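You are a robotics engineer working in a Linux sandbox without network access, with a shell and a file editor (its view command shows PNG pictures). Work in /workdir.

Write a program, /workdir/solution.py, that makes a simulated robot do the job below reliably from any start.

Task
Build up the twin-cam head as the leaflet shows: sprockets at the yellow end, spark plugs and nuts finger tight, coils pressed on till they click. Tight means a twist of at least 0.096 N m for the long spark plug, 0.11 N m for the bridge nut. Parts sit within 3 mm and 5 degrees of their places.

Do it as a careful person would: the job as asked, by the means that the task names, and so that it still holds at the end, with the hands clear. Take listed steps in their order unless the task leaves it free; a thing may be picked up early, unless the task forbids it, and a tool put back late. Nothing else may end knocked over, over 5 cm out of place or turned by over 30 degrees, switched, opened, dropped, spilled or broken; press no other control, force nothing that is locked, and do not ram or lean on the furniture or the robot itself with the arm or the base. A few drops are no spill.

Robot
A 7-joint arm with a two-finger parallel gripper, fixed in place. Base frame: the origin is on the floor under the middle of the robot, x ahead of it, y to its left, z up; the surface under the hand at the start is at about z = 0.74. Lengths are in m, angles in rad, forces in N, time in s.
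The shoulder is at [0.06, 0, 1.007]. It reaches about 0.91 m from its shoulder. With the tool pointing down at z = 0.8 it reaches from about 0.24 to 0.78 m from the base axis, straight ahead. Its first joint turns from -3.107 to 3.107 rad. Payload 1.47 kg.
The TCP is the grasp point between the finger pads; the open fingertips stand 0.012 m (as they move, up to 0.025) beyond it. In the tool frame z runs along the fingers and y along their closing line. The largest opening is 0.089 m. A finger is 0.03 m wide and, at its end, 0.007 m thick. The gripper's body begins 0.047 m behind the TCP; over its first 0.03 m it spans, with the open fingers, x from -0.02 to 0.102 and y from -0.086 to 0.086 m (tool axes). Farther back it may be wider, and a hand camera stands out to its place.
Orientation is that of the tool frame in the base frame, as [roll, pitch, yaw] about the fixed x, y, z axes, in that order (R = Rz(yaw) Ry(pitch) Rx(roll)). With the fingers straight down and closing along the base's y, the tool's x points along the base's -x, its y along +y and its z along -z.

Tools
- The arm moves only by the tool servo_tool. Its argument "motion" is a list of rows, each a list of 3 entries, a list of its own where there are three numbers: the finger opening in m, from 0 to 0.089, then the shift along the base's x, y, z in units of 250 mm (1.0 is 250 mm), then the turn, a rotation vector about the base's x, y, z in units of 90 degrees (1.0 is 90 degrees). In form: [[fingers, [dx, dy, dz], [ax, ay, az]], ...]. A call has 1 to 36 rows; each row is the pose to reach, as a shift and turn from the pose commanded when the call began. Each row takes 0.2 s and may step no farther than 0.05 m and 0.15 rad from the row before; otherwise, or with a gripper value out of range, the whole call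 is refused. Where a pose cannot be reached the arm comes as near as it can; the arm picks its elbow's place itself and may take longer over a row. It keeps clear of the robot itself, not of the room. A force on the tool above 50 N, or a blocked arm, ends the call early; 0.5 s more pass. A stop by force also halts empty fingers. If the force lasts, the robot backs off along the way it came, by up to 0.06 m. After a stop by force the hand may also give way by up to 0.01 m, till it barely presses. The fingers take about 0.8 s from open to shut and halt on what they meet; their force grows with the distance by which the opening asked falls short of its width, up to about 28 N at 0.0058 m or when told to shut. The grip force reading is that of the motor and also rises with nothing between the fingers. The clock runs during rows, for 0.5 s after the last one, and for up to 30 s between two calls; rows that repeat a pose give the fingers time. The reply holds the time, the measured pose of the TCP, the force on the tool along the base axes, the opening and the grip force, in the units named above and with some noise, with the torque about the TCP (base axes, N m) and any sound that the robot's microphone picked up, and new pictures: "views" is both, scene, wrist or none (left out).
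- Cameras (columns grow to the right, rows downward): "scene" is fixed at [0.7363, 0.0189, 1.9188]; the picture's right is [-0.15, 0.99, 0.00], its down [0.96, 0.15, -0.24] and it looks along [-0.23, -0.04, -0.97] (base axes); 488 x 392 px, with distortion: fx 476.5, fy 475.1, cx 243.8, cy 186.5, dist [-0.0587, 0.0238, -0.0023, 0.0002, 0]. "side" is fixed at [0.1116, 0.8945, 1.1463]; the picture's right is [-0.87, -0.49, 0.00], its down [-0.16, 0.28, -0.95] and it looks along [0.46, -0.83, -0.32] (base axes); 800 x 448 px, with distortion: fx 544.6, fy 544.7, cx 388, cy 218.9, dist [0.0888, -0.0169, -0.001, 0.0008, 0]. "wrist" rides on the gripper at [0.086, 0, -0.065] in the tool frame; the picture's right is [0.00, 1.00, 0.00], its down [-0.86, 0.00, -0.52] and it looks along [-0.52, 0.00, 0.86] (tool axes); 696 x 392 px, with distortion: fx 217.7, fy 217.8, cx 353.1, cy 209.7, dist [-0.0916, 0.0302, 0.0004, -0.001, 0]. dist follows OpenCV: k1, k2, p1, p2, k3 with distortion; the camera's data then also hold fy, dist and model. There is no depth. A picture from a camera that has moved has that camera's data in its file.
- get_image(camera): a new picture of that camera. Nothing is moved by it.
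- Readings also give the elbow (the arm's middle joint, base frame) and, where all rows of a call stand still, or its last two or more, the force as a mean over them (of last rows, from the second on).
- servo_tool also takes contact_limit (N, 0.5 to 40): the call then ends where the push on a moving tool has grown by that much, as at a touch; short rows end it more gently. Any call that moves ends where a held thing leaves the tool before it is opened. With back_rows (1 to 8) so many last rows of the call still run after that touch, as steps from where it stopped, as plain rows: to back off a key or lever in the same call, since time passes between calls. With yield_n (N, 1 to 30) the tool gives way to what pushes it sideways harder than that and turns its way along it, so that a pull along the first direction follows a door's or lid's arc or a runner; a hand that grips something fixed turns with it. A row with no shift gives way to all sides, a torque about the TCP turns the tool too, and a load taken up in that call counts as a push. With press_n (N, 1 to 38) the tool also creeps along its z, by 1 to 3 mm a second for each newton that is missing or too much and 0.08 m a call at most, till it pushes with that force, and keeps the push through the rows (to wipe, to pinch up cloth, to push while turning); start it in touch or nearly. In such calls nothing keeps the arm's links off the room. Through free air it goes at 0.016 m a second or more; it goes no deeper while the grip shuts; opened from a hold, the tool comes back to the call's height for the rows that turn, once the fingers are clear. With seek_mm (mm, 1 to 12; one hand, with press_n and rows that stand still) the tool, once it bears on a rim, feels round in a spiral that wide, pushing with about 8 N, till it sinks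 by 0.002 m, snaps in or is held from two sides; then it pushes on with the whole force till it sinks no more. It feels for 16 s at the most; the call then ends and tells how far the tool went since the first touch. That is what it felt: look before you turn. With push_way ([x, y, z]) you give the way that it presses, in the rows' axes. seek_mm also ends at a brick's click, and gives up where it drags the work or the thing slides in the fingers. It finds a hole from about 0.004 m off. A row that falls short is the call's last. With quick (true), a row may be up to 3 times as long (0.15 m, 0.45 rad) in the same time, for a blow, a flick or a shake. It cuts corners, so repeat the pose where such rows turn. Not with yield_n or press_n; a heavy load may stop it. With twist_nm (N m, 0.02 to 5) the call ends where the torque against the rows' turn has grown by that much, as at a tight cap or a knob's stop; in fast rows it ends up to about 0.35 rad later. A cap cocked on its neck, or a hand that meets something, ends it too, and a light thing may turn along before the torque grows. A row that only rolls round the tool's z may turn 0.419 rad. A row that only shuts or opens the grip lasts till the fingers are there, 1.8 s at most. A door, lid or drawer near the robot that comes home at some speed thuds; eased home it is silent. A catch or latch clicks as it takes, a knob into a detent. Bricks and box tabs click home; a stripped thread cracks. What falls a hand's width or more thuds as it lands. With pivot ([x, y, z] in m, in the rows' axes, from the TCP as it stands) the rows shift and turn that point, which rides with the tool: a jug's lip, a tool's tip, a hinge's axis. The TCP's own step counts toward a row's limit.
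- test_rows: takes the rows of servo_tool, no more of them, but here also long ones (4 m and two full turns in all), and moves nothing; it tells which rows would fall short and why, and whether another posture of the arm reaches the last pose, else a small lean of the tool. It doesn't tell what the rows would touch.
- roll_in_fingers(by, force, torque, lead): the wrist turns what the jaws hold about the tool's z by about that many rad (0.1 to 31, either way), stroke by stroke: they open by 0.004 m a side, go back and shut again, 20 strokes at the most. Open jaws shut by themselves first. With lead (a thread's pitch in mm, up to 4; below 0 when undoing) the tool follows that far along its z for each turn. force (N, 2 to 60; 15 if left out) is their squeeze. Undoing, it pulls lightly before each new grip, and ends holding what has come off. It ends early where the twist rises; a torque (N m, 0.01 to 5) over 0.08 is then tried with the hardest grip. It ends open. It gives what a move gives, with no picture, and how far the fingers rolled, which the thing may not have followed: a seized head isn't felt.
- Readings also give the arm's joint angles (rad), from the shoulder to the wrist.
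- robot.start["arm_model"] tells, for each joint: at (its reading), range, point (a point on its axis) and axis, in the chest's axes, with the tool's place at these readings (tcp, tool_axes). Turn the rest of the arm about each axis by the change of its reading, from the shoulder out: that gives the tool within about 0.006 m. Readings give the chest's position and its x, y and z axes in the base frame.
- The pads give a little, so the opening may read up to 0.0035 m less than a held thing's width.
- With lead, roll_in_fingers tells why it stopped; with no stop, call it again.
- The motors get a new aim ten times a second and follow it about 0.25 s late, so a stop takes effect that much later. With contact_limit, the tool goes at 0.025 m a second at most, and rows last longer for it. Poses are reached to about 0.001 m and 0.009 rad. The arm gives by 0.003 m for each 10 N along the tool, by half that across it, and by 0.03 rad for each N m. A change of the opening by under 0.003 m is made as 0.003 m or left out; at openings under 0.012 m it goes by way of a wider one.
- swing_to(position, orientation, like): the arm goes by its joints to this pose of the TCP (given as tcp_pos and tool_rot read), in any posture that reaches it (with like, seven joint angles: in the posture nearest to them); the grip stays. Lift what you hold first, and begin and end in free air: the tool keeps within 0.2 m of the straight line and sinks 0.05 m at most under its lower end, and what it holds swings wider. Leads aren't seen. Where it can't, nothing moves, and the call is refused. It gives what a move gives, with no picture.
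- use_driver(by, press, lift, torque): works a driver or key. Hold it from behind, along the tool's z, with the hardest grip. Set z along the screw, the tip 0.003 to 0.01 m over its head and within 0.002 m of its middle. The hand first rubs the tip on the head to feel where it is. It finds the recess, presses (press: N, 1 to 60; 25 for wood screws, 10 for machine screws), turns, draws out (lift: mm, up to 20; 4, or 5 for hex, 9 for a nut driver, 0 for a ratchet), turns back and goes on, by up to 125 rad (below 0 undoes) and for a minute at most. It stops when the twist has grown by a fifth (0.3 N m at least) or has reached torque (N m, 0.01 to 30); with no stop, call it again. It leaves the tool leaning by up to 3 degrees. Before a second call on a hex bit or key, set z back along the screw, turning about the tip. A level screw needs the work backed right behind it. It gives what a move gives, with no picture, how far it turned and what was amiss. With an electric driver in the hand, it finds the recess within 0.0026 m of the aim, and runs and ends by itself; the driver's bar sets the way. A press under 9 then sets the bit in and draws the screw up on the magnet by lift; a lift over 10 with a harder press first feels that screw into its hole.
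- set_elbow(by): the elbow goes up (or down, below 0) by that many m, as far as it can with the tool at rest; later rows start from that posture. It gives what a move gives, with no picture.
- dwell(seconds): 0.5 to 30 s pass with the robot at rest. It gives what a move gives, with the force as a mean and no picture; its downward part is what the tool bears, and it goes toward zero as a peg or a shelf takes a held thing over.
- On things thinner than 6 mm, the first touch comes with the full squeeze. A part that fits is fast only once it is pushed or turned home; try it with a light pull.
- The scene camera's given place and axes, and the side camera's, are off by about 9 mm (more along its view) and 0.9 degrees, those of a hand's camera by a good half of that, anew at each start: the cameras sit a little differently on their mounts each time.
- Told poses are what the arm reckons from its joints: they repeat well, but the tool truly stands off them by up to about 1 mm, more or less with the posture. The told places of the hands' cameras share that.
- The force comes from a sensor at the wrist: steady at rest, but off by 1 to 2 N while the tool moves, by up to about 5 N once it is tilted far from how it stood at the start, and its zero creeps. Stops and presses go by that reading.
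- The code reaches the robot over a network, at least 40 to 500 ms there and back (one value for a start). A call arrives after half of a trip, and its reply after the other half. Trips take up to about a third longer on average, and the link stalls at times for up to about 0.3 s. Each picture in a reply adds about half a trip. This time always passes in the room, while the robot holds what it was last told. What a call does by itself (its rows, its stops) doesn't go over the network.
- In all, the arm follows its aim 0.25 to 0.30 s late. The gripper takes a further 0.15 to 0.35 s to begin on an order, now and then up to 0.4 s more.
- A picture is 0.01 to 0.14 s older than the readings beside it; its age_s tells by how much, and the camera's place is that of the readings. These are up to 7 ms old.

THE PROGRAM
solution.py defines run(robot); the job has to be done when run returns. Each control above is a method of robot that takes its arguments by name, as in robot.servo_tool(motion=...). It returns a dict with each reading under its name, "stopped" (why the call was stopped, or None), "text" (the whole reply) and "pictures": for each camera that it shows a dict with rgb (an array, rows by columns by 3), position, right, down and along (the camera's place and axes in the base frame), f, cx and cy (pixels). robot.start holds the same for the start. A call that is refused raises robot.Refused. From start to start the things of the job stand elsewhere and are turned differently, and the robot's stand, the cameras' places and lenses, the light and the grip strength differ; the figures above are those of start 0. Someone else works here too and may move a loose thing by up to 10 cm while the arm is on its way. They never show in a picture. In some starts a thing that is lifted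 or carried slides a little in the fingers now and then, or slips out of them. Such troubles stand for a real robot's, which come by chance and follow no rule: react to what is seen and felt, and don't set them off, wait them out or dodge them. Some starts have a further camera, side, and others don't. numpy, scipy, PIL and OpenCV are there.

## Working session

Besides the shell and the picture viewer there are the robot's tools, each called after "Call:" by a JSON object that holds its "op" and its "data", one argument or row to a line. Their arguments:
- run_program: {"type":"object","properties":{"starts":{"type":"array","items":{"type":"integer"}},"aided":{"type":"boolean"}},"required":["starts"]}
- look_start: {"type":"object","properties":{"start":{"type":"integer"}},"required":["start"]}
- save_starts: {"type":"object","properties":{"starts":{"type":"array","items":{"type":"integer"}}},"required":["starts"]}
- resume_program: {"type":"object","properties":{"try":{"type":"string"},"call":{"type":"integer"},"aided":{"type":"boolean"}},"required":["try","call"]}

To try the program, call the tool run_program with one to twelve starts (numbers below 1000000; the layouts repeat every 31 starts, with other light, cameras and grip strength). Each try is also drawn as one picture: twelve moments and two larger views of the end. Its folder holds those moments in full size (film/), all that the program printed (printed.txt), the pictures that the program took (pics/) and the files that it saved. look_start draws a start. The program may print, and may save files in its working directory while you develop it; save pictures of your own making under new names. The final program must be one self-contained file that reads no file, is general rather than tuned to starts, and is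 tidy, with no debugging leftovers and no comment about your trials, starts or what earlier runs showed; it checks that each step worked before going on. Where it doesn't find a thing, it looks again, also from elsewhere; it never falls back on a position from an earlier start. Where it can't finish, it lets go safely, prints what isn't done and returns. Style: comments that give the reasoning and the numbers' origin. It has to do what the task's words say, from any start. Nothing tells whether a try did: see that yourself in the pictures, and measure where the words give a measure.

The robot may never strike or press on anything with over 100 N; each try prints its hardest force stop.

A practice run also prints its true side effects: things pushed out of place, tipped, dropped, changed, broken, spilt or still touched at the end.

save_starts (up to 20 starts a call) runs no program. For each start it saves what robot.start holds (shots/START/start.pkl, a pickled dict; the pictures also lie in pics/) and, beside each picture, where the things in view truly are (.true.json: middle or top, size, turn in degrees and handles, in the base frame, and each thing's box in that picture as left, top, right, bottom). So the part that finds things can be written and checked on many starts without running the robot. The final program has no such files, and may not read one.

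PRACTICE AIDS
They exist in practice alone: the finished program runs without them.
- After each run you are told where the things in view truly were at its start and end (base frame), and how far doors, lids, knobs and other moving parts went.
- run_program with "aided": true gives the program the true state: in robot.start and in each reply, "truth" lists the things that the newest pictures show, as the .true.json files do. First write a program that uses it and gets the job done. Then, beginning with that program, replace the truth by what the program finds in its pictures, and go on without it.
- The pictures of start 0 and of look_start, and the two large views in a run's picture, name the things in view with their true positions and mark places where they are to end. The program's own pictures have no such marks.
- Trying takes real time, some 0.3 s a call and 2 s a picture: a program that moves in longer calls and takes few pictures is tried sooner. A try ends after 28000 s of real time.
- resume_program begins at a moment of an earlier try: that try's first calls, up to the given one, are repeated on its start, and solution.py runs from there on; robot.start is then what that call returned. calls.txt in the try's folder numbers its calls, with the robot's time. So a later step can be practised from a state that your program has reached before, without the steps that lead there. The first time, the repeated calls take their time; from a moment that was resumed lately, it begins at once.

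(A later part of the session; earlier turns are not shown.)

```bash
cd /workdir && cat src/c_vision.py src/d_arm.py
```

```text
# ---------------------------------------------------------------- pictures

def ramp(value, low, high):
    return np.clip((value - low) / (high - low), 0, 1)


class View:
    """A wrist picture, split into colour maps, with the pose of the tool that took it."""

    def __init__(self, picture, tool, gap, eye):
        self.tool, self.gap, self.eye = tool, gap, eye
        self.rgb = picture["rgb"]
        self.size = np.array(self.rgb.shape[1::-1])
        self.told = pose(picture["position"])
        self.told[:3, :3] = Rotation.from_matrix(np.transpose([picture[k] for k in ("right", "down", "along")])).as_matrix()
        self.focal = np.array([picture["f"], picture.get("fy", picture["f"])])
        self.centre = np.array([picture["cx"], picture["cy"]])
        self.dist = picture.get("dist", [0] * 5)
        self.maps = eye.colour_maps(self.rgb)

    @property
    def camera(self):
        return nudged(self.told, self.eye.error)

    def project(self, points, camera=None):
        camera = self.camera if camera is None else camera
        q = (points - camera[:3, 3]) @ camera[:3, :3]
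        depth = np.maximum(q[..., 2], 1e-3)
        x, y = np.clip(q[..., 0] / depth, -4, 4), np.clip(q[..., 1] / depth, -4, 4)
        k1, k2, p1, p2, k3 = self.dist
        r2 = x * x + y * y
        gain = 1 + r2 * (k1 + r2 * (k2 + r2 * k3))
        bent = [x * gain + 2 * p1 * x * y + p2 * (r2 + 2 * x * x), y * gain + p1 * (r2 + 2 * y * y) + 2 * p2 * x * y]
        return np.stack(bent, -1) * self.focal + self.centre

    def colour(self, name, uv, how=cv2.INTER_LINEAR):
        return sample(self.maps[COLOURS.index(name)].astype(np.float32), uv, how)

    def unhidden(self, carried=None):
        """1 where neither the hand nor what it carries is in the way."""
        points = hand_points(round(self.gap / MM))[0]
        points = apply(self.tool, points if carried is None else np.vstack([points, carried]))
        depth = apply(inv(self.camera), points)[:, 2]
        radii = self.focal[0] * self.eye.doubt / np.maximum(depth, 0.02)
        mask = np.zeros(self.size[::-1], np.uint8)
        mask[3:-3, 3:-3] = 1
        for (u, v), radius in zip(self.project(points)[depth > 0.02], radii[depth > 0.02]):
            cv2.circle(mask, (int(u), int(v)), int(radius), 0, -1)
        return mask


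def sample(image, uv, how=cv2.INTER_LINEAR):
    uv = np.asarray(uv, np.float32)
    return cv2.remap(image, uv[..., 0], uv[..., 1], how)


class Eye:
    """What is learnt about the wrist camera: how it sits on its mount, and its colour cast."""

    def __init__(self):
        self.error = np.zeros(6)
        self.doubt = 0.012          # m by which the fingers' outline is widened; smaller once calibrated
        self.mat = np.array([84.0, 110.0, 105.0])

    def colour_maps(self, rgb):
        """Materials are told apart by log ratios to the green mat's colour, which cancels exposure and cast."""
        sharp = rgb.astype(np.float32) + 5
        soft = cv2.GaussianBlur(sharp, (0, 0), 0.7)
        r, g, b = np.moveaxis(soft[::3, ::3], -1, 0)
        on_mat = (r < 0.86 * g) & (b > 0.8 * g) & (b < 1.08 * g) & (g > 50)
        if on_mat.mean() > 0.05:
            self.mat = np.median(soft[::3, ::3][on_mat], axis=0)
        r, g, b = np.moveaxis(np.log(soft / self.mat.astype(np.float32)), -1, 0)
        redness, yellowness = r - g - 0.25, g - b + 0.085      # both are 0 on bare metal
        green, warm = ramp(-redness, 0.04, 0.2), ramp(yellowness, 0.08, 0.2)
        red, brass = ramp(redness - 0.4 * yellowness, 0.18, 0.5), ramp(yellowness, 0.38, 0.6)
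        grey = (1 - green) * (1 - warm) * (1 - red)
        ruddy, light, blue = np.moveaxis(sharp / (2 * self.mat).astype(np.float32), -1, 0)
        wood, dark = warm * (1 - green) * (1 - brass) * (1 - red), ramp(-g, 0.2, 0.7) * (1 - green)
        maps = [light, blue, 0.8 * ruddy - blue, green * (1 - brass), wood, brass * (1 - red), red, grey, dark]
        return np.stack(maps).astype(np.float16)


class Plan:
    """Pictures laid flat onto level planes and averaged: only what lies at a plane's height stays sharp."""
    CELL = 0.002

    def __init__(self, views, table, low, high):
        self.views, self.table, self.low = views, table, np.array(low, float)
        self.shape = tuple(fft.next_fast_len(int(n), True) for n in (np.array(high) - low) / self.CELL)
        self.grid = self.low + np.moveaxis(np.indices(self.shape), 0, -1) * self.CELL
        self.masks = [view.unhidden() for view in views]
        self.layers = {}

    def cells(self, points):
        cells = np.rint((points[..., :2] - self.low) / self.CELL).astype(int)
        return tuple(np.moveaxis(np.clip(cells, 0, np.array(self.shape) - 1), -1, 0))

    def layer(self, colour, height):
        if (colour, height) not in self.layers:
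            coarse = self.grid[::4, ::4]
            points = np.dstack([coarse, np.full(coarse.shape[:2], self.table + height * MM)])
            cells = np.moveaxis(np.indices(self.shape)[::-1], 0, -1) / 4
            total, weights = np.zeros(self.shape, np.float32), np.full(self.shape, 1e-4, np.float32)
            for view, mask in zip(self.views, self.masks):
                rays = view.camera[:3, 3] - points
                # Steep views count most: in them tall things hide least.
                steep = np.maximum(rays[..., 2] / norm(rays, axis=-1), 0) ** 6
                fine = sample(np.dstack([view.project(points), steep]).astype(np.float32), cells)
                weight = fine[..., 2] * sample(mask, fine[..., :2], cv2.INTER_NEAREST)
                total += weight * view.colour(colour, fine[..., :2])
                weights += weight
            self.layers[colour, height] = total / weights
        return self.layers[colour, height]

    def score(self, kind, places, lift):
        """The pattern's score at places given as rows of x, y, yaw."""
        total = 0
        for colour, height, weight, patches in kind.pattern:
            points = np.vstack(patches)
            points = points[::1 + len(points) // 500] @ (1, 1j)
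            at = (places[:, :1] + 1j * places[:, 1:2] + np.exp(1j * places[:, 2:]) * points - self.low @ (1, 1j)) / self.CELL
            total = total + weight * sample(self.layer(colour, height + lift), np.dstack([at.imag, at.real])).mean(1)
        return total

    def match(self, kind, allowed=True, lift=0, most=None):
        """The best separate matches of a kind's pattern, as (score, pose)."""
        step = 8 * DEG
        best, best_yaw = np.full(self.shape, -9.0), np.zeros(self.shape)
        spectra = {(c, h): fft.rfft2(self.layer(c, h + lift)) for c, h, _, _ in kind.pattern}
        for yaw in np.arange(0, max(kind.turns, 1) * DEG, step):
            kernels = {key: np.zeros(self.shape, np.float32) for key in spectra}
            for colour, height, weight, patches in kind.pattern:
                at = -np.exp(1j * yaw) * (np.vstack(patches) @ (1, 1j)) / self.CELL
                cells = tuple(np.rint(v).astype(int) % n for v, n in zip((at.real, at.imag), self.shape))
                np.add.at(kernels[colour, height], cells, weight / len(at))
            score = fft.irfft2(sum(spectra[key] * fft.rfft2(kernels[key]) for key in spectra), self.shape)
            best_yaw[score > best] = yaw
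            best = np.maximum(best, score)
        best = np.where(allowed, best, -9)
        found = []
        for _ in range(most or kind.count + 3):
            cell = np.unravel_index(best.argmax(), self.shape)
            if best[cell] < 0.6 * kind.least:
                break
            place = np.r_[self.grid[cell], best_yaw[cell]]
            for scale in (1, 0.5, 0.25):
                places = place + scale * np.array(list(product(*[range(-2, 3)] * 3))) * (
                    self.CELL, self.CELL, step / 4 if kind.turns else 0)
                scores = self.score(kind, places, lift)
                place = places[scores.argmax()]
            T = pose((*place[:2], self.table + (kind.rest + lift) * MM), Z * place[2]) @ kind.stance
            best[self.under(placed(T, kind.solids), 0.006)] = -9
            best[norm(self.grid - self.grid[cell], axis=-1) < 0.012] = -9
            if scores.max() >= kind.least:
                found.append((scores.max(), T))
        return sorted(found, key=lambda match: -match[0])

    def under(self, solids, margin):
        """The cells beneath the solids."""
        covered = np.zeros(self.shape, np.uint8)
        for solid in solids:
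            cells = (skin([solid], np.max(solid[1]) / 2)[:, :2] - self.low) / self.CELL
            cv2.fillConvexPoly(covered, cv2.convexHull(np.rint(cells[:, ::-1]).astype(np.int32)), 1)
        return cv2.distanceTransform(1 - covered, cv2.DIST_L2, 3) <= margin / self.CELL


def outline(kind, T, viewpoint):
    """The kind's edge points in its own frame, with limbs where they lie as seen from the viewpoint."""
    points, tangents, normals, radius = np.split(kind.edges[:, :10].copy(), (3, 6, 9), axis=1)
    to_camera = apply(inv(T), viewpoint) - points
    to_camera -= tangents * np.sum(to_camera * tangents, 1, keepdims=True)
    sine = np.abs(radius) / norm(to_camera, axis=1, keepdims=True)
    side = np.sign(radius) * np.cross(tangents, unit(to_camera))
    rim = side * np.sqrt(1 - np.minimum(sine, 1) ** 2) + unit(to_camera) * sine
    return points + np.abs(radius) * rim, tangents, np.where(radius != 0, rim, normals)


def in_sight(view, mask, points, solids):
    """Which points are in the picture, with neither the mask nor a solid before them."""
    rays = points[:, None] + unit(view.camera[:3, 3] - points)[:, None] * np.r_[2:10:2, 10:90:5][:, None] * MM
    free = distance(rays.reshape(-1, 3), solids, 0.001).reshape(len(points), -1).min(1) > -0.0006
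    return free & (sample(mask, view.project(points)[None], cv2.INTER_NEAREST)[0] > 0)


def find_edges(view, mask, kind, T, solids, reach):
    """Looks across each visible model edge, up to reach pixels, for the picture's edge.

    Returns the model points that found one, where they found it, the direction looked along, and how many looked."""
    own, tangents, normals = outline(kind, T, view.camera[:3, 3])
    points = apply(T, own)
    uv = view.project(points)
    across = unit(view.project(apply(T, own + 1e-4 * tangents)) - uv)[:, ::-1] * (1, -1)
    lean = np.sum(across * (view.project(apply(T, own + 1e-4 * normals)) - uv), 1)
    across *= np.sign(lean)[:, None]
    seen = in_sight(view, mask, points, solids)
    offsets = np.arange(-reach - 1, reach + 1.01, 0.25)
    scans = uv[:, None] + offsets[:, None] * across[:, None]
    profiles = np.zeros(scans.shape[:2])
    for colour in np.unique(kind.edges[:, 10]).astype(int):
        rows = kind.edges[:, 10] == colour
        profiles[rows] = view.colour(COLOURS[colour], scans[rows], cv2.INTER_CUBIC)
    slope, rising = profiles[:, 6:] - profiles[:, :-6], kind.edges[:, 11:]
    slope = np.where(rising == 0, np.abs(slope), slope * rising)
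    left, middle, right, offsets = slope[:, :-2], slope[:, 1:-1], slope[:, 2:], offsets[4:-4]
    strength = np.where((middle >= left) & (middle >= right), middle, 0)
    best = np.arange(len(own)), np.argmax(strength * np.exp(-(offsets / reach) ** 2), 1)
    offset = offsets[best[1]] + 0.125 * (left - right)[best] / ((left + right - 2 * middle)[best] - 1e-9)
    found = seen & (strength[best] > 0.03)
    return own[found], (uv + offset[:, None] * across)[found], across[found], seen.sum()


def softened(misses, scale):
    """Misses beyond the scale belong to some other edge, and count for less and less (Cauchy's loss)."""
    return np.sign(misses) * scale * np.sqrt(np.log1p((misses / scale) ** 2))


def fit(kind, T, views, loose=None, axes=None, obstacles=(), carried=None, start=6.0, calibrate=False):
    """Moves T, within what is loose, till the model's edges lie on the pictures' edges.

    Returns the pose and the share of the visible edge that matches to a pixel. loose counts along T's own axes
    or the given ones; start is how far (mm) the edges may be off at first. With calibrate, the camera's place
    on its mount is fitted too."""
    axes = T if axes is None else axes
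    spread = np.array(kind.loose if loose is None else loose) * np.repeat([MM, DEG], 3)
    spread = np.r_[spread, np.repeat([0.008, 0.02], 3) * calibrate]
    free, eye = spread > 0, views[0].eye
    first_error, masks = eye.error.copy(), [view.unhidden(carried) for view in views]

    def unpack(x):
        step = np.zeros(12)
        step[free] = x * spread[free]
        return nudged(axes, step[:6]) @ inv(axes) @ T, first_error + step[6:]

    def misses(x):
        moved, error = unpack(x)
        return np.concatenate([np.sum((view.project(apply(moved, own), nudged(view.told, error)) - uv) * across, 1)
                               for view, (own, uv, across, _) in zip(views, finds)])

    x = np.zeros(free.sum())
    for share in (1, 0.6, 0.35, 0.2, 0):
        now, eye.error = unpack(x)
        solids = placed(now, kind.solids) + list(obstacles)
        reaches = [np.clip(share * start * MM * view.focal[0] / apart(view.camera, now), 1.5, 14) for view in views]
        finds = [find_edges(view, mask, kind, now, solids, reach) for view, mask, reach in zip(views, masks, reaches)]
        x = least_squares(lambda x: np.r_[softened(misses(x), max(reaches) / 3), x], x, ftol=1e-4, xtol=1e-4).x
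    now, eye.error = unpack(x)
    return now, np.sum(np.abs(misses(x)) < 1) / max(sum(find[3] for find in finds), 12)


def turned_to_connector(T, views):
    """A coil's pose, turned about its axis so that the grey connector and the black sides of its head match best."""
    connector = skin([box((19, 27), (-8, 8), (31, 43))], 0.004)
    side = skin([box((16, 16), (-10, 10), (31, 43))], 0.004)
    sides = np.vstack([apply(turn(Z, k * np.pi / 2), side) for k in (1, 2, 3)])
    masks = [view.unhidden() for view in views]

    def score(T):
        total = 0
        for view, mask in zip(views, masks):
            for points, solids, sign in ((connector, COIL.solids[:-1], -1), (sides, COIL.solids, 1)):
                points = apply(T, points)
                uv = view.project(points)[None]
                black = ramp(-view.colour("light", uv), -0.42, -0.27)
                fits = view.colour("grey", uv) * (1 - black) if sign < 0 else black
                total += np.mean((fits - 0.5) * in_sight(view, mask, points, placed(T, solids)))
        return total

    return max((T @ turn(Z, angle * DEG) for angle in range(0, 360, 10)), key=score)


# ---------------------------------------------------------------- the arm

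SHOULDER = np.array([0.06, 0.0, 1.007])
UPPER_ARM, FOREARM = 0.298, 0.351
CAMERA = pose((0.0865, 0, -0.065), Y * -31.1 * DEG) @ turn(Z, np.pi / 2)      # in the tool frame


def outward(T):
    return unit((T[:3, 3] - SHOULDER) * (1, 1, 0))


def bearing(T):
    return np.arctan2(T[1, 3] - SHOULDER[1], T[0, 3] - SHOULDER[0])


def twist(T):
    """About the last joint's angle: 0 with the camera on the side away from the robot."""
    ahead = unit(np.cross(T[:3, 2], np.cross(Z, outward(T))))
    return np.arctan2(-T[:3, 1] @ ahead, T[:3, 0] @ ahead)


def wrist(T):
    """From the shoulder to the wrist joint, which lies 0.247 m behind the TCP and 0.076 m beside its axis."""
    return T[:3, 3] - SHOULDER - 0.247 * T[:3, 2] + 0.076 * unit(np.cross(np.cross(Z, outward(T)), T[:3, 2]))


def overreach(T):
    """1 if the pose is too far out, -1 if the elbow would fold back toward the post behind the robot, else 0."""
    span = wrist(T)
    if norm(span) > UPPER_ARM + FOREARM - 0.011:
        return 1
    return -int(span @ outward(T) < 0.1 + 0.5 * max(span[2], 0))


def posture(T):
    """Joint angles with the elbow straight above the line from shoulder to wrist (law of cosines)."""
    span, out = wrist(T), outward(T)
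    length, slope = norm(span), np.arctan2(span @ out, span[2])
    at_shoulder, at_wrist = (np.arccos(np.clip((a * a + length ** 2 - b * b) / (2 * a * length), -1, 1))
                             for a, b in ((UPPER_ARM, FOREARM), (FOREARM, UPPER_ARM)))
    second, fourth = slope - at_shoulder - 0.177, at_shoulder + at_wrist + 0.4      # both links are cranked
    sixth = np.arctan2(T[:3, 2] @ out, T[2, 2]) % (2 * np.pi) - second - fourth
    return [float(q) for q in (np.arctan2(span[1], span[0]), second, 0, fourth, 0, sixth, twist(T))]


def arm_points(T):
    """Points along the underside of the wrist joint and the forearm, which come low when the hand leans outward."""
    second = posture(T)[1] + 0.177
    elbow = UPPER_ARM * (np.sin(second) * outward(T) + np.cos(second) * Z)
    beside = np.cross(Z, outward(T))
    return np.vstack([SHOULDER + np.linspace(wrist(T), elbow, 8) + offset
                      for offset in (-0.055 * Z, 0.07 * beside - 0.03 * Z, -0.07 * beside - 0.03 * Z)])


def in_reach(T):
    """The last joint ends at 175 degrees, and a sideways lean uses up some of that."""
    sideways = np.arcsin(abs(T[:3, 2] @ np.cross(Z, outward(T))))
    return overreach(T) == 0 and abs(twist(T)) + sideways < 152 * DEG


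def within_reach(T):
    """The pose, drawn in or out no more than the reach asks."""
    for _ in range(60):
        if not overreach(T):
            break
        T = pose(-0.005 * overreach(T) * outward(T)) @ T
    return T


def climb(T, height):
    """Waypoints from T up to a height, as straight as the reach allows."""
    path = [T]
    while path[-1][2, 3] < height - 1e-6:
        path.append(within_reach(raised(path[-1], min(40, (height - path[-1][2, 3]) / MM))))
    return path


def about_base(angle):
    return pose(SHOULDER) @ turn(Z, angle) @ pose(-SHOULDER)


def untwisted(T):
    """The pose with the first and the last joint at 0."""
    return about_base(-bearing(T)) @ T @ turn(Z, -twist(T))


def blend(A, B, share, first_joint):
    """A pose between A and B as the joints pass it, which is never across the last joint's end."""
    return (about_base(first_joint) @ between(untwisted(A), untwisted(B), share)
            @ turn(Z, twist(A) + share * (twist(B) - twist(A))))


def arc(A, B):
    """Waypoints from A to B, round the base."""
    steps = apart(A, B) / 0.035, abs(twist(B) - twist(A)) / 0.25, norm(spin(untwisted(A), untwisted(B))) / 0.12
    return [blend(A, B, s, bearing(A) + s * (bearing(B) - bearing(A))) for s in np.linspace(0, 1, int(max(steps)) + 2)[1:]]


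class Arm:
    """The robot's controls, with poses as matrices. Rows are steps from the measured pose, which takes out sag."""

    def __init__(self, robot):
        self.robot, self.eye = robot, Eye()
        self.opening = OPEN         # as asked for
        self.holding = False
        self.note(robot.start)

    def note(self, reply):
        self.reply, self.gap = reply, reply["finger_gap"]
        self.tool = pose(reply["tcp_pos"], Rotation.from_euler("xyz", reply["tool_rot"]).as_rotvec())
        if self.holding and self.gap < 0.004:
            self.holding = False
            raise Trouble("it slipped out of the fingers")
        return reply["stopped"]

    def send(self, poses, origin, openings=None, **options):
        openings = openings or [self.opening] * len(poses)
        rows = [[float(opening), ((T[:3, 3] - origin[:3, 3]) / 0.25).tolist(), (spin(origin, T) / (np.pi / 2)).tolist()]
                for opening, T in zip(openings, poses)]
        self.opening = openings[-1]
        return self.note(self.robot.servo_tool(motion=rows, **options))

    def stay(self, rows=1, **options):
        return self.send([self.tool] * rows, self.tool, **options)

    def rows_along(self, waypoints, speed):
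        poses = [self.tool]
        for target in waypoints:
            start = poses[-1]
            count = int(max(apart(start, target) / (0.2 * speed), norm(spin(start, target)) / 0.13)) + 1
            poses += [between(start, target, i / count) for i in range(1, count + 1)]
        return poses

    def move(self, *waypoints, speed=0.2, look=False):
        """Goes through free air; anything that ends it early is trouble. May return a picture from the end."""
        poses = self.rows_along(waypoints, speed) + [waypoints[-1]]
        for i in range(0, len(poses) - 1, 22):
            views = "wrist" if look and i + 23 >= len(poses) else "none"
            stopped = self.send(poses[i + 1:i + 23], poses[i], views=views)
            if stopped or "out of reach" in self.reply["text"]:
                raise Trouble(stopped or "the arm fell short")
        return self.view() if look else None

    def settle(self, target):
        """Goes to the pose and takes out what the arm misses it by."""
        for _ in range(3):
            if apart(self.tool, target) < 0.0003 and norm(spin(self.tool, target)) < 0.004:
                break
            self.move(target, speed=0.08)

    def feel(self, *waypoints, force=5):
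        """Creeps along the waypoints; tells whether it touched something on the way."""
        poses = self.rows_along(waypoints, 0.025)
        return bool(self.send(poses[:0:-(1 + len(poses) // 36)][::-1], self.tool, contact_limit=force))

    def swing(self, target):
        """Goes by the joints, into the upright elbow posture: a long run of rows lets the elbow wander."""
        try:
            stopped = self.note(self.robot.swing_to(position=target[:3, 3].tolist(), like=posture(target),
                                                    orientation=Rotation.from_matrix(target[:3, :3]).as_euler("xyz").tolist()))
        except self.robot.Refused:
            return self.move(*arc(self.tool, target))
        if stopped:
            raise Trouble(stopped)

    def open(self, opening):
        self.holding = False
        if abs(opening - self.opening) > 1e-6:
            self.opening = opening
            self.stay()

    def shut(self):
        self.open(0.0)
        self.holding = self.gap > 0.004

    def view(self):
        return View(self.reply["pictures"]["wrist"], self.tool, self.gap, self.eye)

    def look(self):
        self.stay(views="wrist")
        return self.view()
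```

```bash
cd /workdir && cat src/e_bench.py src/f_grips.py
```

```text
# ---------------------------------------------------------------- the bench: what lies where, and how to get there

def aimed(point, direction, range_, roll):
    """The tool pose whose camera looks at the point from the given direction."""
    camera = pose(point + range_ * direction)
    right = unit(np.cross(outward(camera), direction))
    camera[:3, :3] = np.c_[right, np.cross(-direction, right), -direction]
    return camera @ turn(Z, roll) @ inv(CAMERA)


def widened(cells, radius):
    size = 2 * round(radius / Plan.CELL) + 1
    return cv2.dilate(cells, cv2.getStructuringElement(cv2.MORPH_ELLIPSE, (size, size)))


class Bench:
    def __init__(self, arm):
        self.arm = arm
        self.table = 0.74           # as told, till the head's deck has been measured
        self.head = None
        self.mounted = []           # things on the head, with poses in the head's frame
        self.things = []            # all others
        self.carried = None         # points on the thing in the hand, in the tool frame
        self.plan = self.mat = None

    def obstacles(self, but=None):
        solids = [solid for thing in self.things if thing is not but for solid in thing.solids]
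        if self.head:
            solids += self.head.solids + placed(self.head.pose, [s for thing in self.mounted if thing is not but for s in thing.solids])
        return solids

    def is_clear(self, path, margin):
        points = np.vstack([*hand_points(round(self.arm.gap / MM))] + ([] if self.carried is None else [self.carried]))[::3]
        solids = self.obstacles() + [box((0, 2000), (-2000, 2000), (0, self.table / MM))]
        return all(distance(apply(T, points), solids, margin).min() >= margin for T in path)

    def travel(self, target):
        """Goes the direct way where that is short and clear, else up, across by the joints, and down."""
        arm = self.arm
        direct = arc(arm.tool, target)
        if apart(arm.tool, target) < 0.22 and not any(map(overreach, direct)) and self.is_clear(direct, 0.012):
            return arm.move(*direct)
        # At 0.29 m over the table all but the leaflet is passed; go higher till that is too.
        for height in self.table + np.arange(0.29, 0.46, 0.04):
            up, down = climb(arm.tool, height), climb(target, height)[::-1]
            if self.is_clear(arc(up[-1], down[0]), 0.03):
                break
        if len(up) > 1:
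            arm.move(*up[1:])
        arm.swing(down[0])
        if len(down) > 1:
            arm.move(*down[1:], speed=0.15)

    def relief(self):
        """How high (m over the table) things stand on each cell of the plan."""
        points = skin(self.obstacles(), 0.003)
        tops = np.zeros(self.plan.shape, np.float32)
        np.maximum.at(tops, self.plan.cells(points), points[:, 2] - self.table)
        return tops

    def route(self, start, goal, tops):
        """The way over the table along which a fall does least harm: over open mat, and onto the head from its nearest side."""
        step = 6
        radius = norm(self.plan.grid - SHOULDER[:2], axis=-1)
        risk = (1 + 100 * widened(tops, 0.025) + 30 * np.maximum(widened(tops, 0.11) - 0.07, 0)
                + 20 * widened(np.float32(~self.mat), 0.06) + 10 * ((radius < 0.3) | (radius > 0.68)))[::step, ::step]
        index = np.arange(risk.size).reshape(risk.shape)
        pairs = [(index[1:], index[:-1], 1), (index[:, 1:], index[:, :-1], 1),
                 (index[1:, 1:], index[:-1, :-1], 2 ** 0.5), (index[1:, :-1], index[:-1, 1:], 2 ** 0.5)]
        a, b, length = np.hstack([np.broadcast_arrays(a.ravel(), b.ravel(), length) for a, b, length in pairs])
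        a, b = a.astype(int), b.astype(int)
        graph = sparse.csr_matrix((length * (risk.flat[a] + risk.flat[b]), (a, b)), (risk.size, risk.size))
        first, last = index[tuple(cells // step for cells in self.plan.cells(np.array([start, goal])))]
        toward_goal = dijkstra(graph, directed=False, indices=last, return_predecessors=True)[1]
        nodes = [first]
        while nodes[-1] != last:
            nodes.append(toward_goal[nodes[-1]])
        corners = ndimage.gaussian_filter1d(self.plan.grid[::step, ::step].reshape(-1, 2)[nodes], 1.5, axis=0, mode="nearest")
        return np.vstack([start[:2], corners[2:-2], goal[:2]])

    def carry(self, target):
        """Takes the held thing to the pose just over whatever is beneath, so that it has not far to fall if it slips.

        Returns a picture from there."""
        arm, tops = self.arm, self.relief()
        start, centre = arm.tool, self.carried.mean(0)
        corners = self.route(apply(start, centre), apply(target, centre), tops)
        run = np.r_[0, np.cumsum(norm(np.diff(corners, axis=0), axis=1))] + 1e-9 * np.arange(len(corners))
        turning = abs(twist(target) - twist(start)) + norm(spin(*map(untwisted, (start, target))))
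        shares = np.linspace(0, 1, int(max(run[-1] / 0.028, turning / 0.1)) + 2)
        tops, points = widened(tops, 0.012), np.vstack([*hand_points(round(arm.gap / MM)), self.carried])
        path, heights = [], []
        for share in shares:
            x, y = (np.interp(share * run[-1], run, corners[:, k]) for k in (0, 1))
            T = blend(start, target, share, np.arctan2(y - SHOULDER[1], x - SHOULDER[0]))
            T[:3, 3] += (x, y, self.table) - apply(T, centre)
            at = apply(T, points)
            path.append(T)
            heights.append(np.max(tops[self.plan.cells(at)] + self.table - at[:, 2]) + T[2, 3] + 0.014)
        heights[0], heights[-1] = max(heights[0], start[2, 3]), max(heights[-1], target[2, 3])
        # The arm cuts corners, so each rise is kept for a step longer and left by a slope.
        reach = np.abs(shares[:, None] - shares) * (len(shares) - 1)
        heights = np.max(heights - 0.045 * np.maximum(reach - 1, 0), axis=1)
        path = [within_reach(raised(T, (height - T[2, 3]) / MM)) for T, height in zip(path, heights)]
        arm.move(*climb(start, heights[0]), speed=0.15)
        return arm.move(*path, target, look=True)

    def look_at(self, point, wanted=Z, range_=0.19):
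        """A picture of the point, from as near the wanted direction as there is reach, room and a free line of sight."""
        self.arm.open(OPEN)
        directions = [Z] + [np.array([np.sin(t) * np.cos(a), np.sin(t) * np.sin(a), np.cos(t)])
                            for t in np.array([14, 28, 42]) * DEG for a in np.arange(12) * 30 * DEG]
        options = sorted(product(directions, (1, 1.25, 1.5, 1.9), (0, 1, -1)),
                         key=lambda o: norm(o[0] - unit(wanted)) + 0.7 * o[1] + 0.1 * abs(o[2]))
        for direction, farther, roll in options:
            T = aimed(point, direction, range_ * farther, roll)
            sight = point + direction * np.arange(0.045, range_, 0.01)[:, None]
            if in_reach(T) and distance(sight, self.obstacles()).min() > 0.006 and self.is_clear([T], 0.025):
                self.travel(T)
                return self.arm.look()
        raise Trouble("there is no place to look from")

    def sweep(self, offset=0):
        """Pictures of the whole table, from two arcs round the robot; the hand stays above the leaflet's top."""
        self.arm.open(OPEN)
        side = 1 if self.arm.tool[1, 3] > 0 else -1
        views = []
        for radius, lean, bearings in ((0.58, 0, (56, 28, 0, -28, -56)), (0.48, 14, (-60, -30, 0, 30, 60))):
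            for angle in (side * np.array(bearings) + offset) * DEG:
                out = np.array([np.cos(angle), np.sin(angle), 0])
                camera = (SHOULDER + radius * out) * (1, 1, 0) + (self.table + 0.41) * Z
                self.travel(aimed(camera, unit(Z + np.tan(lean * DEG) * out), 0, 0))
                views.append(self.arm.look())
        return views

    def lay_out(self, views):
        """The plan of the table, and the mat in it: the convex hull of the largest green area."""
        self.plan = Plan(views, self.table, (0.05, -0.9), (1.15, 0.9))
        green = cv2.morphologyEx((self.plan.layer("green", 0) > 0.6).astype(np.uint8), cv2.MORPH_OPEN, np.ones((5, 5), np.uint8))
        outlines = cv2.findContours(green, cv2.RETR_EXTERNAL, cv2.CHAIN_APPROX_SIMPLE)[0]
        if not outlines:
            raise Trouble("the table is not in sight")
        self.mat = cv2.fillConvexPoly(0 * green, cv2.convexHull(max(outlines, key=cv2.contourArea)), 1) > 0

    def find_head(self, views):
        """The head's pose from the one picture that shows it best: that does not need the pictures to agree."""
        matches = [match for view in views
                   for match in Plan([view], self.table, view.camera[:2, 3] - 0.3, view.camera[:2, 3] + 0.3).match(HEAD, most=1)]
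        if not matches:
            raise Trouble("the head is not in sight")
        return max(matches, key=lambda match: match[0])[1]

    def calibrate(self, far_views):
        """Learns how the camera sits by turning the hand over the head, whose bores make a fine target."""
        arm, T = self.arm, self.find_head(far_views)
        self.head = Thing(HEAD, T)
        views = []
        for angle in np.array([135, 45, -45, -135]) * DEG:
            self.travel(pose(T[:3, 3] + 0.13 * Z, Z * (bearing(T) + angle)) @ DOWN)
            views.append(arm.look())
        # The mount is off by up to a centimetre, too much for edges: first make each picture's own match agree.
        bores = np.c_[BORES, np.zeros(8)] * MM
        seen = [(view, view.project(apply(found @ turn(Z, np.pi * (found[:3, 0] @ T[:3, 0] < 0)), bores))) for view in views
                for _, found in Plan([view], self.table, T[:2, 3] - 0.16, T[:2, 3] + 0.16).match(HEAD, most=1)]

        def moved(x):
            return nudged(T, np.r_[x[6:8], 0, 0, 0, x[8]])

        x = least_squares(lambda x: np.concatenate([x / np.repeat([0.004, 0.008, 0.03], 3)] + [
            (view.project(apply(moved(x), bores), nudged(view.told, x[:6])) - uv).ravel() / 3 for view, uv in seen]),
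            np.zeros(9), loss="soft_l1", x_scale=0.01).x
        arm.eye.error = x[:6]
        T, _ = fit(HEAD, moved(x), views, start=5, calibrate=True)
        # With upright fingers a high camera looks just like a low deck; pictures with a leaning hand tell them apart.
        for roll in (-1.6, 0, 1.6):
            self.travel(aimed(T[:3, 3], Z, 0.22, roll))
            views.append(arm.look())
        views += [view for view in far_views if norm((view.camera[:3, 3] - T[:3, 3])[:2]) < 0.3]
        arm.eye.doubt = 0.004
        T, share = fit(HEAD, T, views, loose=(5, 5, 10, 0, 0, 3), start=4, calibrate=True)
        self.table = T[2, 3] - DECK * MM
        if share < 0.5:
            raise Trouble("the camera could not be calibrated")
        self.head.pose = self.yellow_end_first(T, far_views)

    def yellow_end_first(self, T, views):
        """The head's pattern is the same both ways round; the yellow patch on one corner's sides decides."""
        faces = [(np.array([(103, y, z) for y in range(-78, -60, 4) for z in range(-40, -14, 4)]) * MM, X),
                 (np.array([(x, -83, z) for x in range(80, 100, 4) for z in range(-40, -14, 4)]) * MM, -Y)]

        def yellow(T):
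            return max([0] + [view.colour("brass", view.project(apply(T, points))[None]).mean()
                              for view in views for points, normal in faces
                              if unit(apply(inv(T), view.camera[:3, 3]) - points[0]) @ normal > 0.2])

        ends = [T, T @ turn(Z, np.pi)]
        for end in ends + [None]:
            first, second = sorted(ends, key=yellow, reverse=True)
            if yellow(first) > yellow(second) + 0.3:
                return first
            if end is not None:
                views = views + [self.look_at(apply(end, np.array([0.11, -0.09, -0.02])), end[:3, :3] @ (1, -1, 1.5), 0.25)]
        raise Trouble("the yellow end is not in sight")

    def left(self, kind):
        return kind.count - sum(thing.part is kind.part for thing in self.mounted)

    def take_stock(self, views):
        """Finds every loose thing in the pictures, large ones first, so that their details are not taken for small ones."""
        self.lay_out(views)
        plan, self.things = self.plan, []
        free = self.mat & ~plan.under(self.head.solids, 0.004)
        for kind in (LEAFLET, TRAY, CRADLE, RACK):
            taken = plan.under([solid for thing in self.things for solid in thing.solids], 0)
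            self.things += [Thing(kind, T) for _, T in plan.match(kind, free & ~taken)[:1]]
        free &= ~plan.under([s for thing in self.things if thing.kind is LEAFLET for s in thing.solids], 0)
        for kinds in ((INLET,), (EXHAUST,), (BRIDGE,), (COIL, STANDING_COIL), (PLUG,), (TAPPET,), (NUT,)):
            matches = []
            for kind in kinds if self.left(kinds[0]) else ():
                for score, T in plan.match(kind, free):
                    nearest = sorted(views, key=lambda view: apart(view.camera, T))[:4]
                    T, share = fit(kind, T, nearest, axes=Thing(kind, T).level, obstacles=self.obstacles())
                    if kind.part is COIL:
                        T, score = turned_to_connector(T, nearest), score + share
                    matches.append((score, Thing(kind, T)))
            chosen = []
            for _, thing in sorted(matches, key=lambda match: -match[0]):
                core = skin(thing.solids[:1], 0.01)
                if len(chosen) < self.left(thing.kind) and all(distance(core, other.solids).min() > -0.003 for other in chosen):
                    chosen.append(thing)
                    free &= ~plan.under(thing.solids, 0.004)
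            self.things += chosen


# ---------------------------------------------------------------- grips and seats

@dataclass
class Grip:
    tool: np.ndarray        # in the thing's frame
    width: float            # mm between the pads
    spare: float            # mm by which the fingers stand wider on their way down
    cost: float
    mounts: bool            # fit to mount the thing with; the others only serve to turn it or lay it handier


def grips_for(thing):
    """The ways to hold a thing. Leaning the hand reaches farther or clears a neighbour, and so costs a little."""
    level = inv(thing.pose) @ thing.level
    right_way_up = level[2, 2] > 0.9

    def family(point, width, yaws, pitches=(0,), rolls=(0,), depth=0, off=0, spare=10, cost=0.0, mounts=False, frame=level):
        """The fingertips' middle comes to the point, then goes on by depth, and by off toward the camera's side."""
        return [Grip(frame @ shift(*point) @ turn(Z, yaw * DEG) @ DOWN @ turn(X, roll * DEG) @ shift(z=depth)
                     @ turn(Y, pitch * DEG) @ shift(x=off, z=-TIP), width, spare,
                     cost + abs(pitch - pitches[0]) / 30 + abs(roll) / 20, mounts)
                for yaw, pitch, roll in product(yaws, pitches, rolls)]

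    part, ends, leans = thing.part, (0, 180), (0, 15, -15, 30, -30)
    if part is TAPPET and thing.stands:     # 12 mm of it stay above the deck
        return (family((0, 0, 3), 28, ROUND, mounts=right_way_up) + family((0, 0, 1), 28, ROUND, leans + (45,))
                + family((0, 0, 6), 28, ROUND, spare=6, cost=3))
    if part is TAPPET:
        return family((0, 0, 0), 28, ends, leans + (45,), leans, depth=4)
    if part is NUT and thing.stands:        # by its flats; to turn it over, near the fingers' corner that ends lowest
        flats = range(0, 360, 60)
        return (family((0, 0, -1), 13, flats, mounts=right_way_up) + family((0, 0, -1), 14, ROUND, cost=2, mounts=right_way_up)
                + family((0, 0, -3), 13 if right_way_up else 16, ROUND, (0, 15, 30, 45), off=10, cost=0.5)
                + family((0, 0, -3), 13 if right_way_up else 16, ROUND, (-15, -30), off=-10, cost=1))
    if part is NUT:
        return [grip for off, pitches in ((10, (0, 15, 30)), (-10, (0, -15)), (0, (0,)))
                for grip in family((0, 0, -4), 16, ends, pitches, (0, 10, -10), off=off)]
    if part is PLUG and thing.stands:       # by the ceramic
        return (family((0, 0, 1), 11, ROUND, spare=12, mounts=True)
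                + family((0, 0, 6), 11, ROUND, leans[1:], spare=12, cost=2, mounts=True))
    if part is BRIDGE:
        on_side = abs(level[2, 2]) < 0.5
        middle, width = (1.5 * level[2, 1], 25) if on_side else (0, 18)
        return ([grip for x in (0, -20, 20) for grip in
                 family((x, middle, -1), width, ends, (0, 15, -15, 30), cost=abs(x) / 30, mounts=right_way_up)]
                + [grip for x in (0, -25, 25, -45, 45) for grip in
                   family((x, middle, 1), width, ends, leans, (0, 8, -8, 15, -15), cost=abs(x) / 30)])
    if part in (INLET, EXHAUST):
        # By the shaft between the middle lobes, where the fingers just fit as long as they stand square to it.
        # To lean along the shaft they take it across the lobes at its centre of mass, which lies toward the sprocket.
        return (family((0, 0, 0), 18.4, ends, rolls=range(-30, 31, 10), depth=8, spare=34, mounts=True)
                + family((40 if part is INLET else 22, 3.5, 0), 37, ends, leans + (38, -38, 45, -45), (0, 12, -12),
                         depth=8, spare=20, cost=0.7, frame=pose()))
    if thing.stands:                        # a coil: by the flats of its head
        return family((0, 0, 29), 32, ends, leans, spare=12, mounts=True)
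    # A lying coil or plug is taken with the hand leaning over its top end, so that it leans as much once the thing stands.
    width, places, depth, middle = (21.5, (-20, -14, -27), -1, 5) if part is COIL else (11, (6, 10), -6, 12)
    return ([grip for x in places for grip in family((x, 0, 0), width, (180,), (46, 38, 54), leans, depth=depth, spare=12,
                                                     cost=abs(x - places[0]) / 20, mounts=True)]
            + [grip for x in (0, 12, -15, -30)[:4 if part is COIL else 2] for grip in
               family((middle + x, 0, 0), width, ends, leans + (45,), leans, depth=4, spare=12, cost=abs(x) / 30)])


@dataclass(eq=False)
class Seat:
    """A place on the head. turns are the yaws that are as good as any other; entry is how far (mm) the thing
    sinks from the first touch it can make; release is by how many mm the fingers open to leave it."""
    part: Kind
    pose: np.ndarray
    turns: tuple
    entry: float
    release: float


# Heights over the deck follow from the sizes: the plug as it stands on its thread, the nut on the stud's tip,
# the coil as it hangs loose on the plug.
SEATS = ([Seat(PLUG, shift(*at, 33), ROUND, 38, 8) for at in WELLS]
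         + [Seat(TAPPET, shift(*at, -1), ROUND, 14, 7) for at in BORES]
         + [Seat(INLET, shift(0, -45, 27), (0,), 14, 8), Seat(EXHAUST, shift(0, 45, 27), (0,), 14, 8)]
         + [Seat(BRIDGE, shift(x, 0, 38.5) @ turn(Z, np.pi / 2), (0, 180), 33, 6) for x in both(92)]
         + [Seat(NUT, shift(*at, 63.2), ROUND, 3, 8) for at in STUDS]
         + [Seat(COIL, shift(*at, 96) @ turn(Z, -np.pi / 2), ROUND, 20, 12) for at in WELLS])


class Planner(Bench):
    """Chooses grips and places for which there is reach and room."""

    def room(self, tool, gap, solids, back=0):
        """The hand's least distance from the solids, at the pose and back along its axis, and how crowded it is."""
        points = np.vstack([apply(tool, np.vstack(hand_points(round(gap)))), arm_points(tool)])
        if points[:, 2].min() < self.table + 0.001:
            return -1, 0
        points = np.vstack([points - tool[:3, 2] * mm * MM for mm in np.linspace(0, back, 1 + back // 20)])
        gaps = distance(points[points[:, 2] < self.table + 0.3], solids, 0.012)
        return gaps.min(), np.sqrt(np.sum((1 - gaps / 0.012) ** 4)) / 4

    def ranked(self, options, solids, least, back=0):
        """Of (cost, tool pose, gap in mm, anything), the last items of those in reach that leave room: the handiest first."""
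        queue = [(cost + 0.15 * abs(twist(tool)), i, False) for i, (cost, tool, _, _) in enumerate(options)
                 if in_reach(tool) and in_reach(raised(tool, 40)) and in_reach(tool @ shift(z=-60))]
        heapq.heapify(queue)
        while queue:
            cost, i, is_checked = heapq.heappop(queue)
            if is_checked:
                yield options[i][3]
                continue
            gap, crowding = self.room(*options[i][1:3], solids, back)
            if gap >= least * MM:
                heapq.heappush(queue, (cost + crowding, i, True))

    def picks(self, thing, grips, least=1.0):
        options = [(grip.cost, thing.pose @ grip.tool, grip.width + grip.spare, grip) for grip in grips]
        return self.ranked(options, self.obstacles(thing) + thing.solids, least, back=60)

    def way_onto(self, seat, grip):
        """The best of the seat's equal poses for a thing held in this grip, in the head's frame."""
        poses = [seat.pose @ turn(Z, angle * DEG) for angle in seat.turns]
        options = [(0.1 * norm(spin(T, seat.pose)), self.head.pose @ T @ grip.tool, grip.width + seat.release, T) for T in poses]
        options = [option for option in options if in_reach(raised(option[1], seat.entry + 12))]
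        return next(self.ranked(options, self.obstacles(), -2.5, back=40), None)

    def mounting_grip(self, thing, seat):
        grips = [grip for grip in grips_for(thing) if grip.mounts]
        return next((grip for grip in self.picks(thing, grips) if self.way_onto(seat, grip) is not None), None)

    def righting(self, thing, grip, up=Z):
        """How to hold the thing for setting it down: its pose over the table, and the angle still missing to upright.

        It is turned about the closing line (a bridge or camshaft about its length) as far as the hand can lean before
        it meets the table. What is left within about 35 degrees of a rest falls the remaining way by itself."""
        part = thing.part
        T = inv(thing.level) @ thing.pose
        hinge = X if part in (INLET, EXHAUST, BRIDGE) else T[:3, :3] @ grip.tool[:3, 1]
        slope = turn(Y, -6 * DEG * (part in (INLET, EXHAUST)))      # it rests on the sprocket and the far journal
        angles = np.arange(-100, 101, 4) * DEG if part not in (PLUG, COIL) else np.zeros(1)
        ups = Rotation.from_rotvec(np.outer(angles, hinge)).as_matrix() @ T[:3, :3]
        missing = np.arccos(np.clip(ups[:, 2] @ up, -1, 1)) * (len(angles) > 1)
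        ups = slope[2, :3] @ ups
        hand = apply(grip.tool, np.vstack(hand_points(round(grip.width + grip.spare))))
        lowest = (ups @ part.hull.T).min(1)
        falls = np.maximum(lowest - (ups @ hand.T).min(1) + 0.0015, 0)
        feasible = (falls < (0.035 if part is BRIDGE else 0.003)) & (ups @ grip.tool[:3, 2] < -0.48)
        if not feasible.any():
            return None, np.pi
        best = np.argmin(np.where(feasible, missing, 9))
        return raised(slope @ turn(hinge, angles[best]) @ T, (falls[best] - lowest[best]) / MM), missing[best]

    def way_aside(self, thing, grip, seat=None, up=Z):
        """Where to put a thing down: on open mat, clear of all else, and if upright so that it can be taken to the seat."""
        held, missing = self.righting(thing, grip, up)
        if held is None:
            return None
        solids = self.obstacles(thing)
        taken = (widened(np.uint8(~self.mat), 0.02) > 0) | self.plan.under(solids, 0)
        free = cv2.distanceTransform(np.uint8(~taken), cv2.DIST_L2, 3) * Plan.CELL
        spots = [pose((SHOULDER * (1, 1, 0)) + self.table * Z, Z * angle * DEG) @ shift(x=radius)
                 for radius in range(340, 701, 30) for angle in range(-66, 67, 3)]
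        spots.sort(key=lambda T: apart(T, thing.pose) + 2 * abs(apart(T, pose(SHOULDER)) - 0.58))
        facing = heading(held @ grip.tool @ DOWN)
        goals = [spot @ turn(Z, yaw * DEG - facing) @ held for spot in spots for yaw in (0, 45, -45, 90, -90, 135, -135)]
        margins = [free[self.plan.cells(apply(goal, thing.part.hull))].min() for goal in goals]
        for least in (0.06, 0.035, 0.018)[int(missing < 0.1):]:       # what falls over needs more room
            for goal, margin in zip(goals, margins):
                if (margin > least and any(self.ranked([(0, goal @ grip.tool, grip.width + grip.spare, True)], solids, 8, back=60))
                        and (seat is None or missing > 0.1 or self.mounting_grip(Thing(thing.kind, goal), seat))):
                    return goal
        return None

    def moving_grip(self, thing, seat, up=Z):
        """A grip to turn the thing upright with or to lay it handier, and the place for that."""
        grips = [replace(grip, cost=grip.cost + self.righting(thing, grip, up)[1] / (10 * DEG)) for grip in grips_for(thing)]
        for _, grip in zip(range(4), self.picks(thing, grips)):
            goal = self.way_aside(thing, grip, seat, up)
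            if goal is not None:
                return grip, goal
        raise Trouble(f"there is no way to take the {thing.kind.name}")
```

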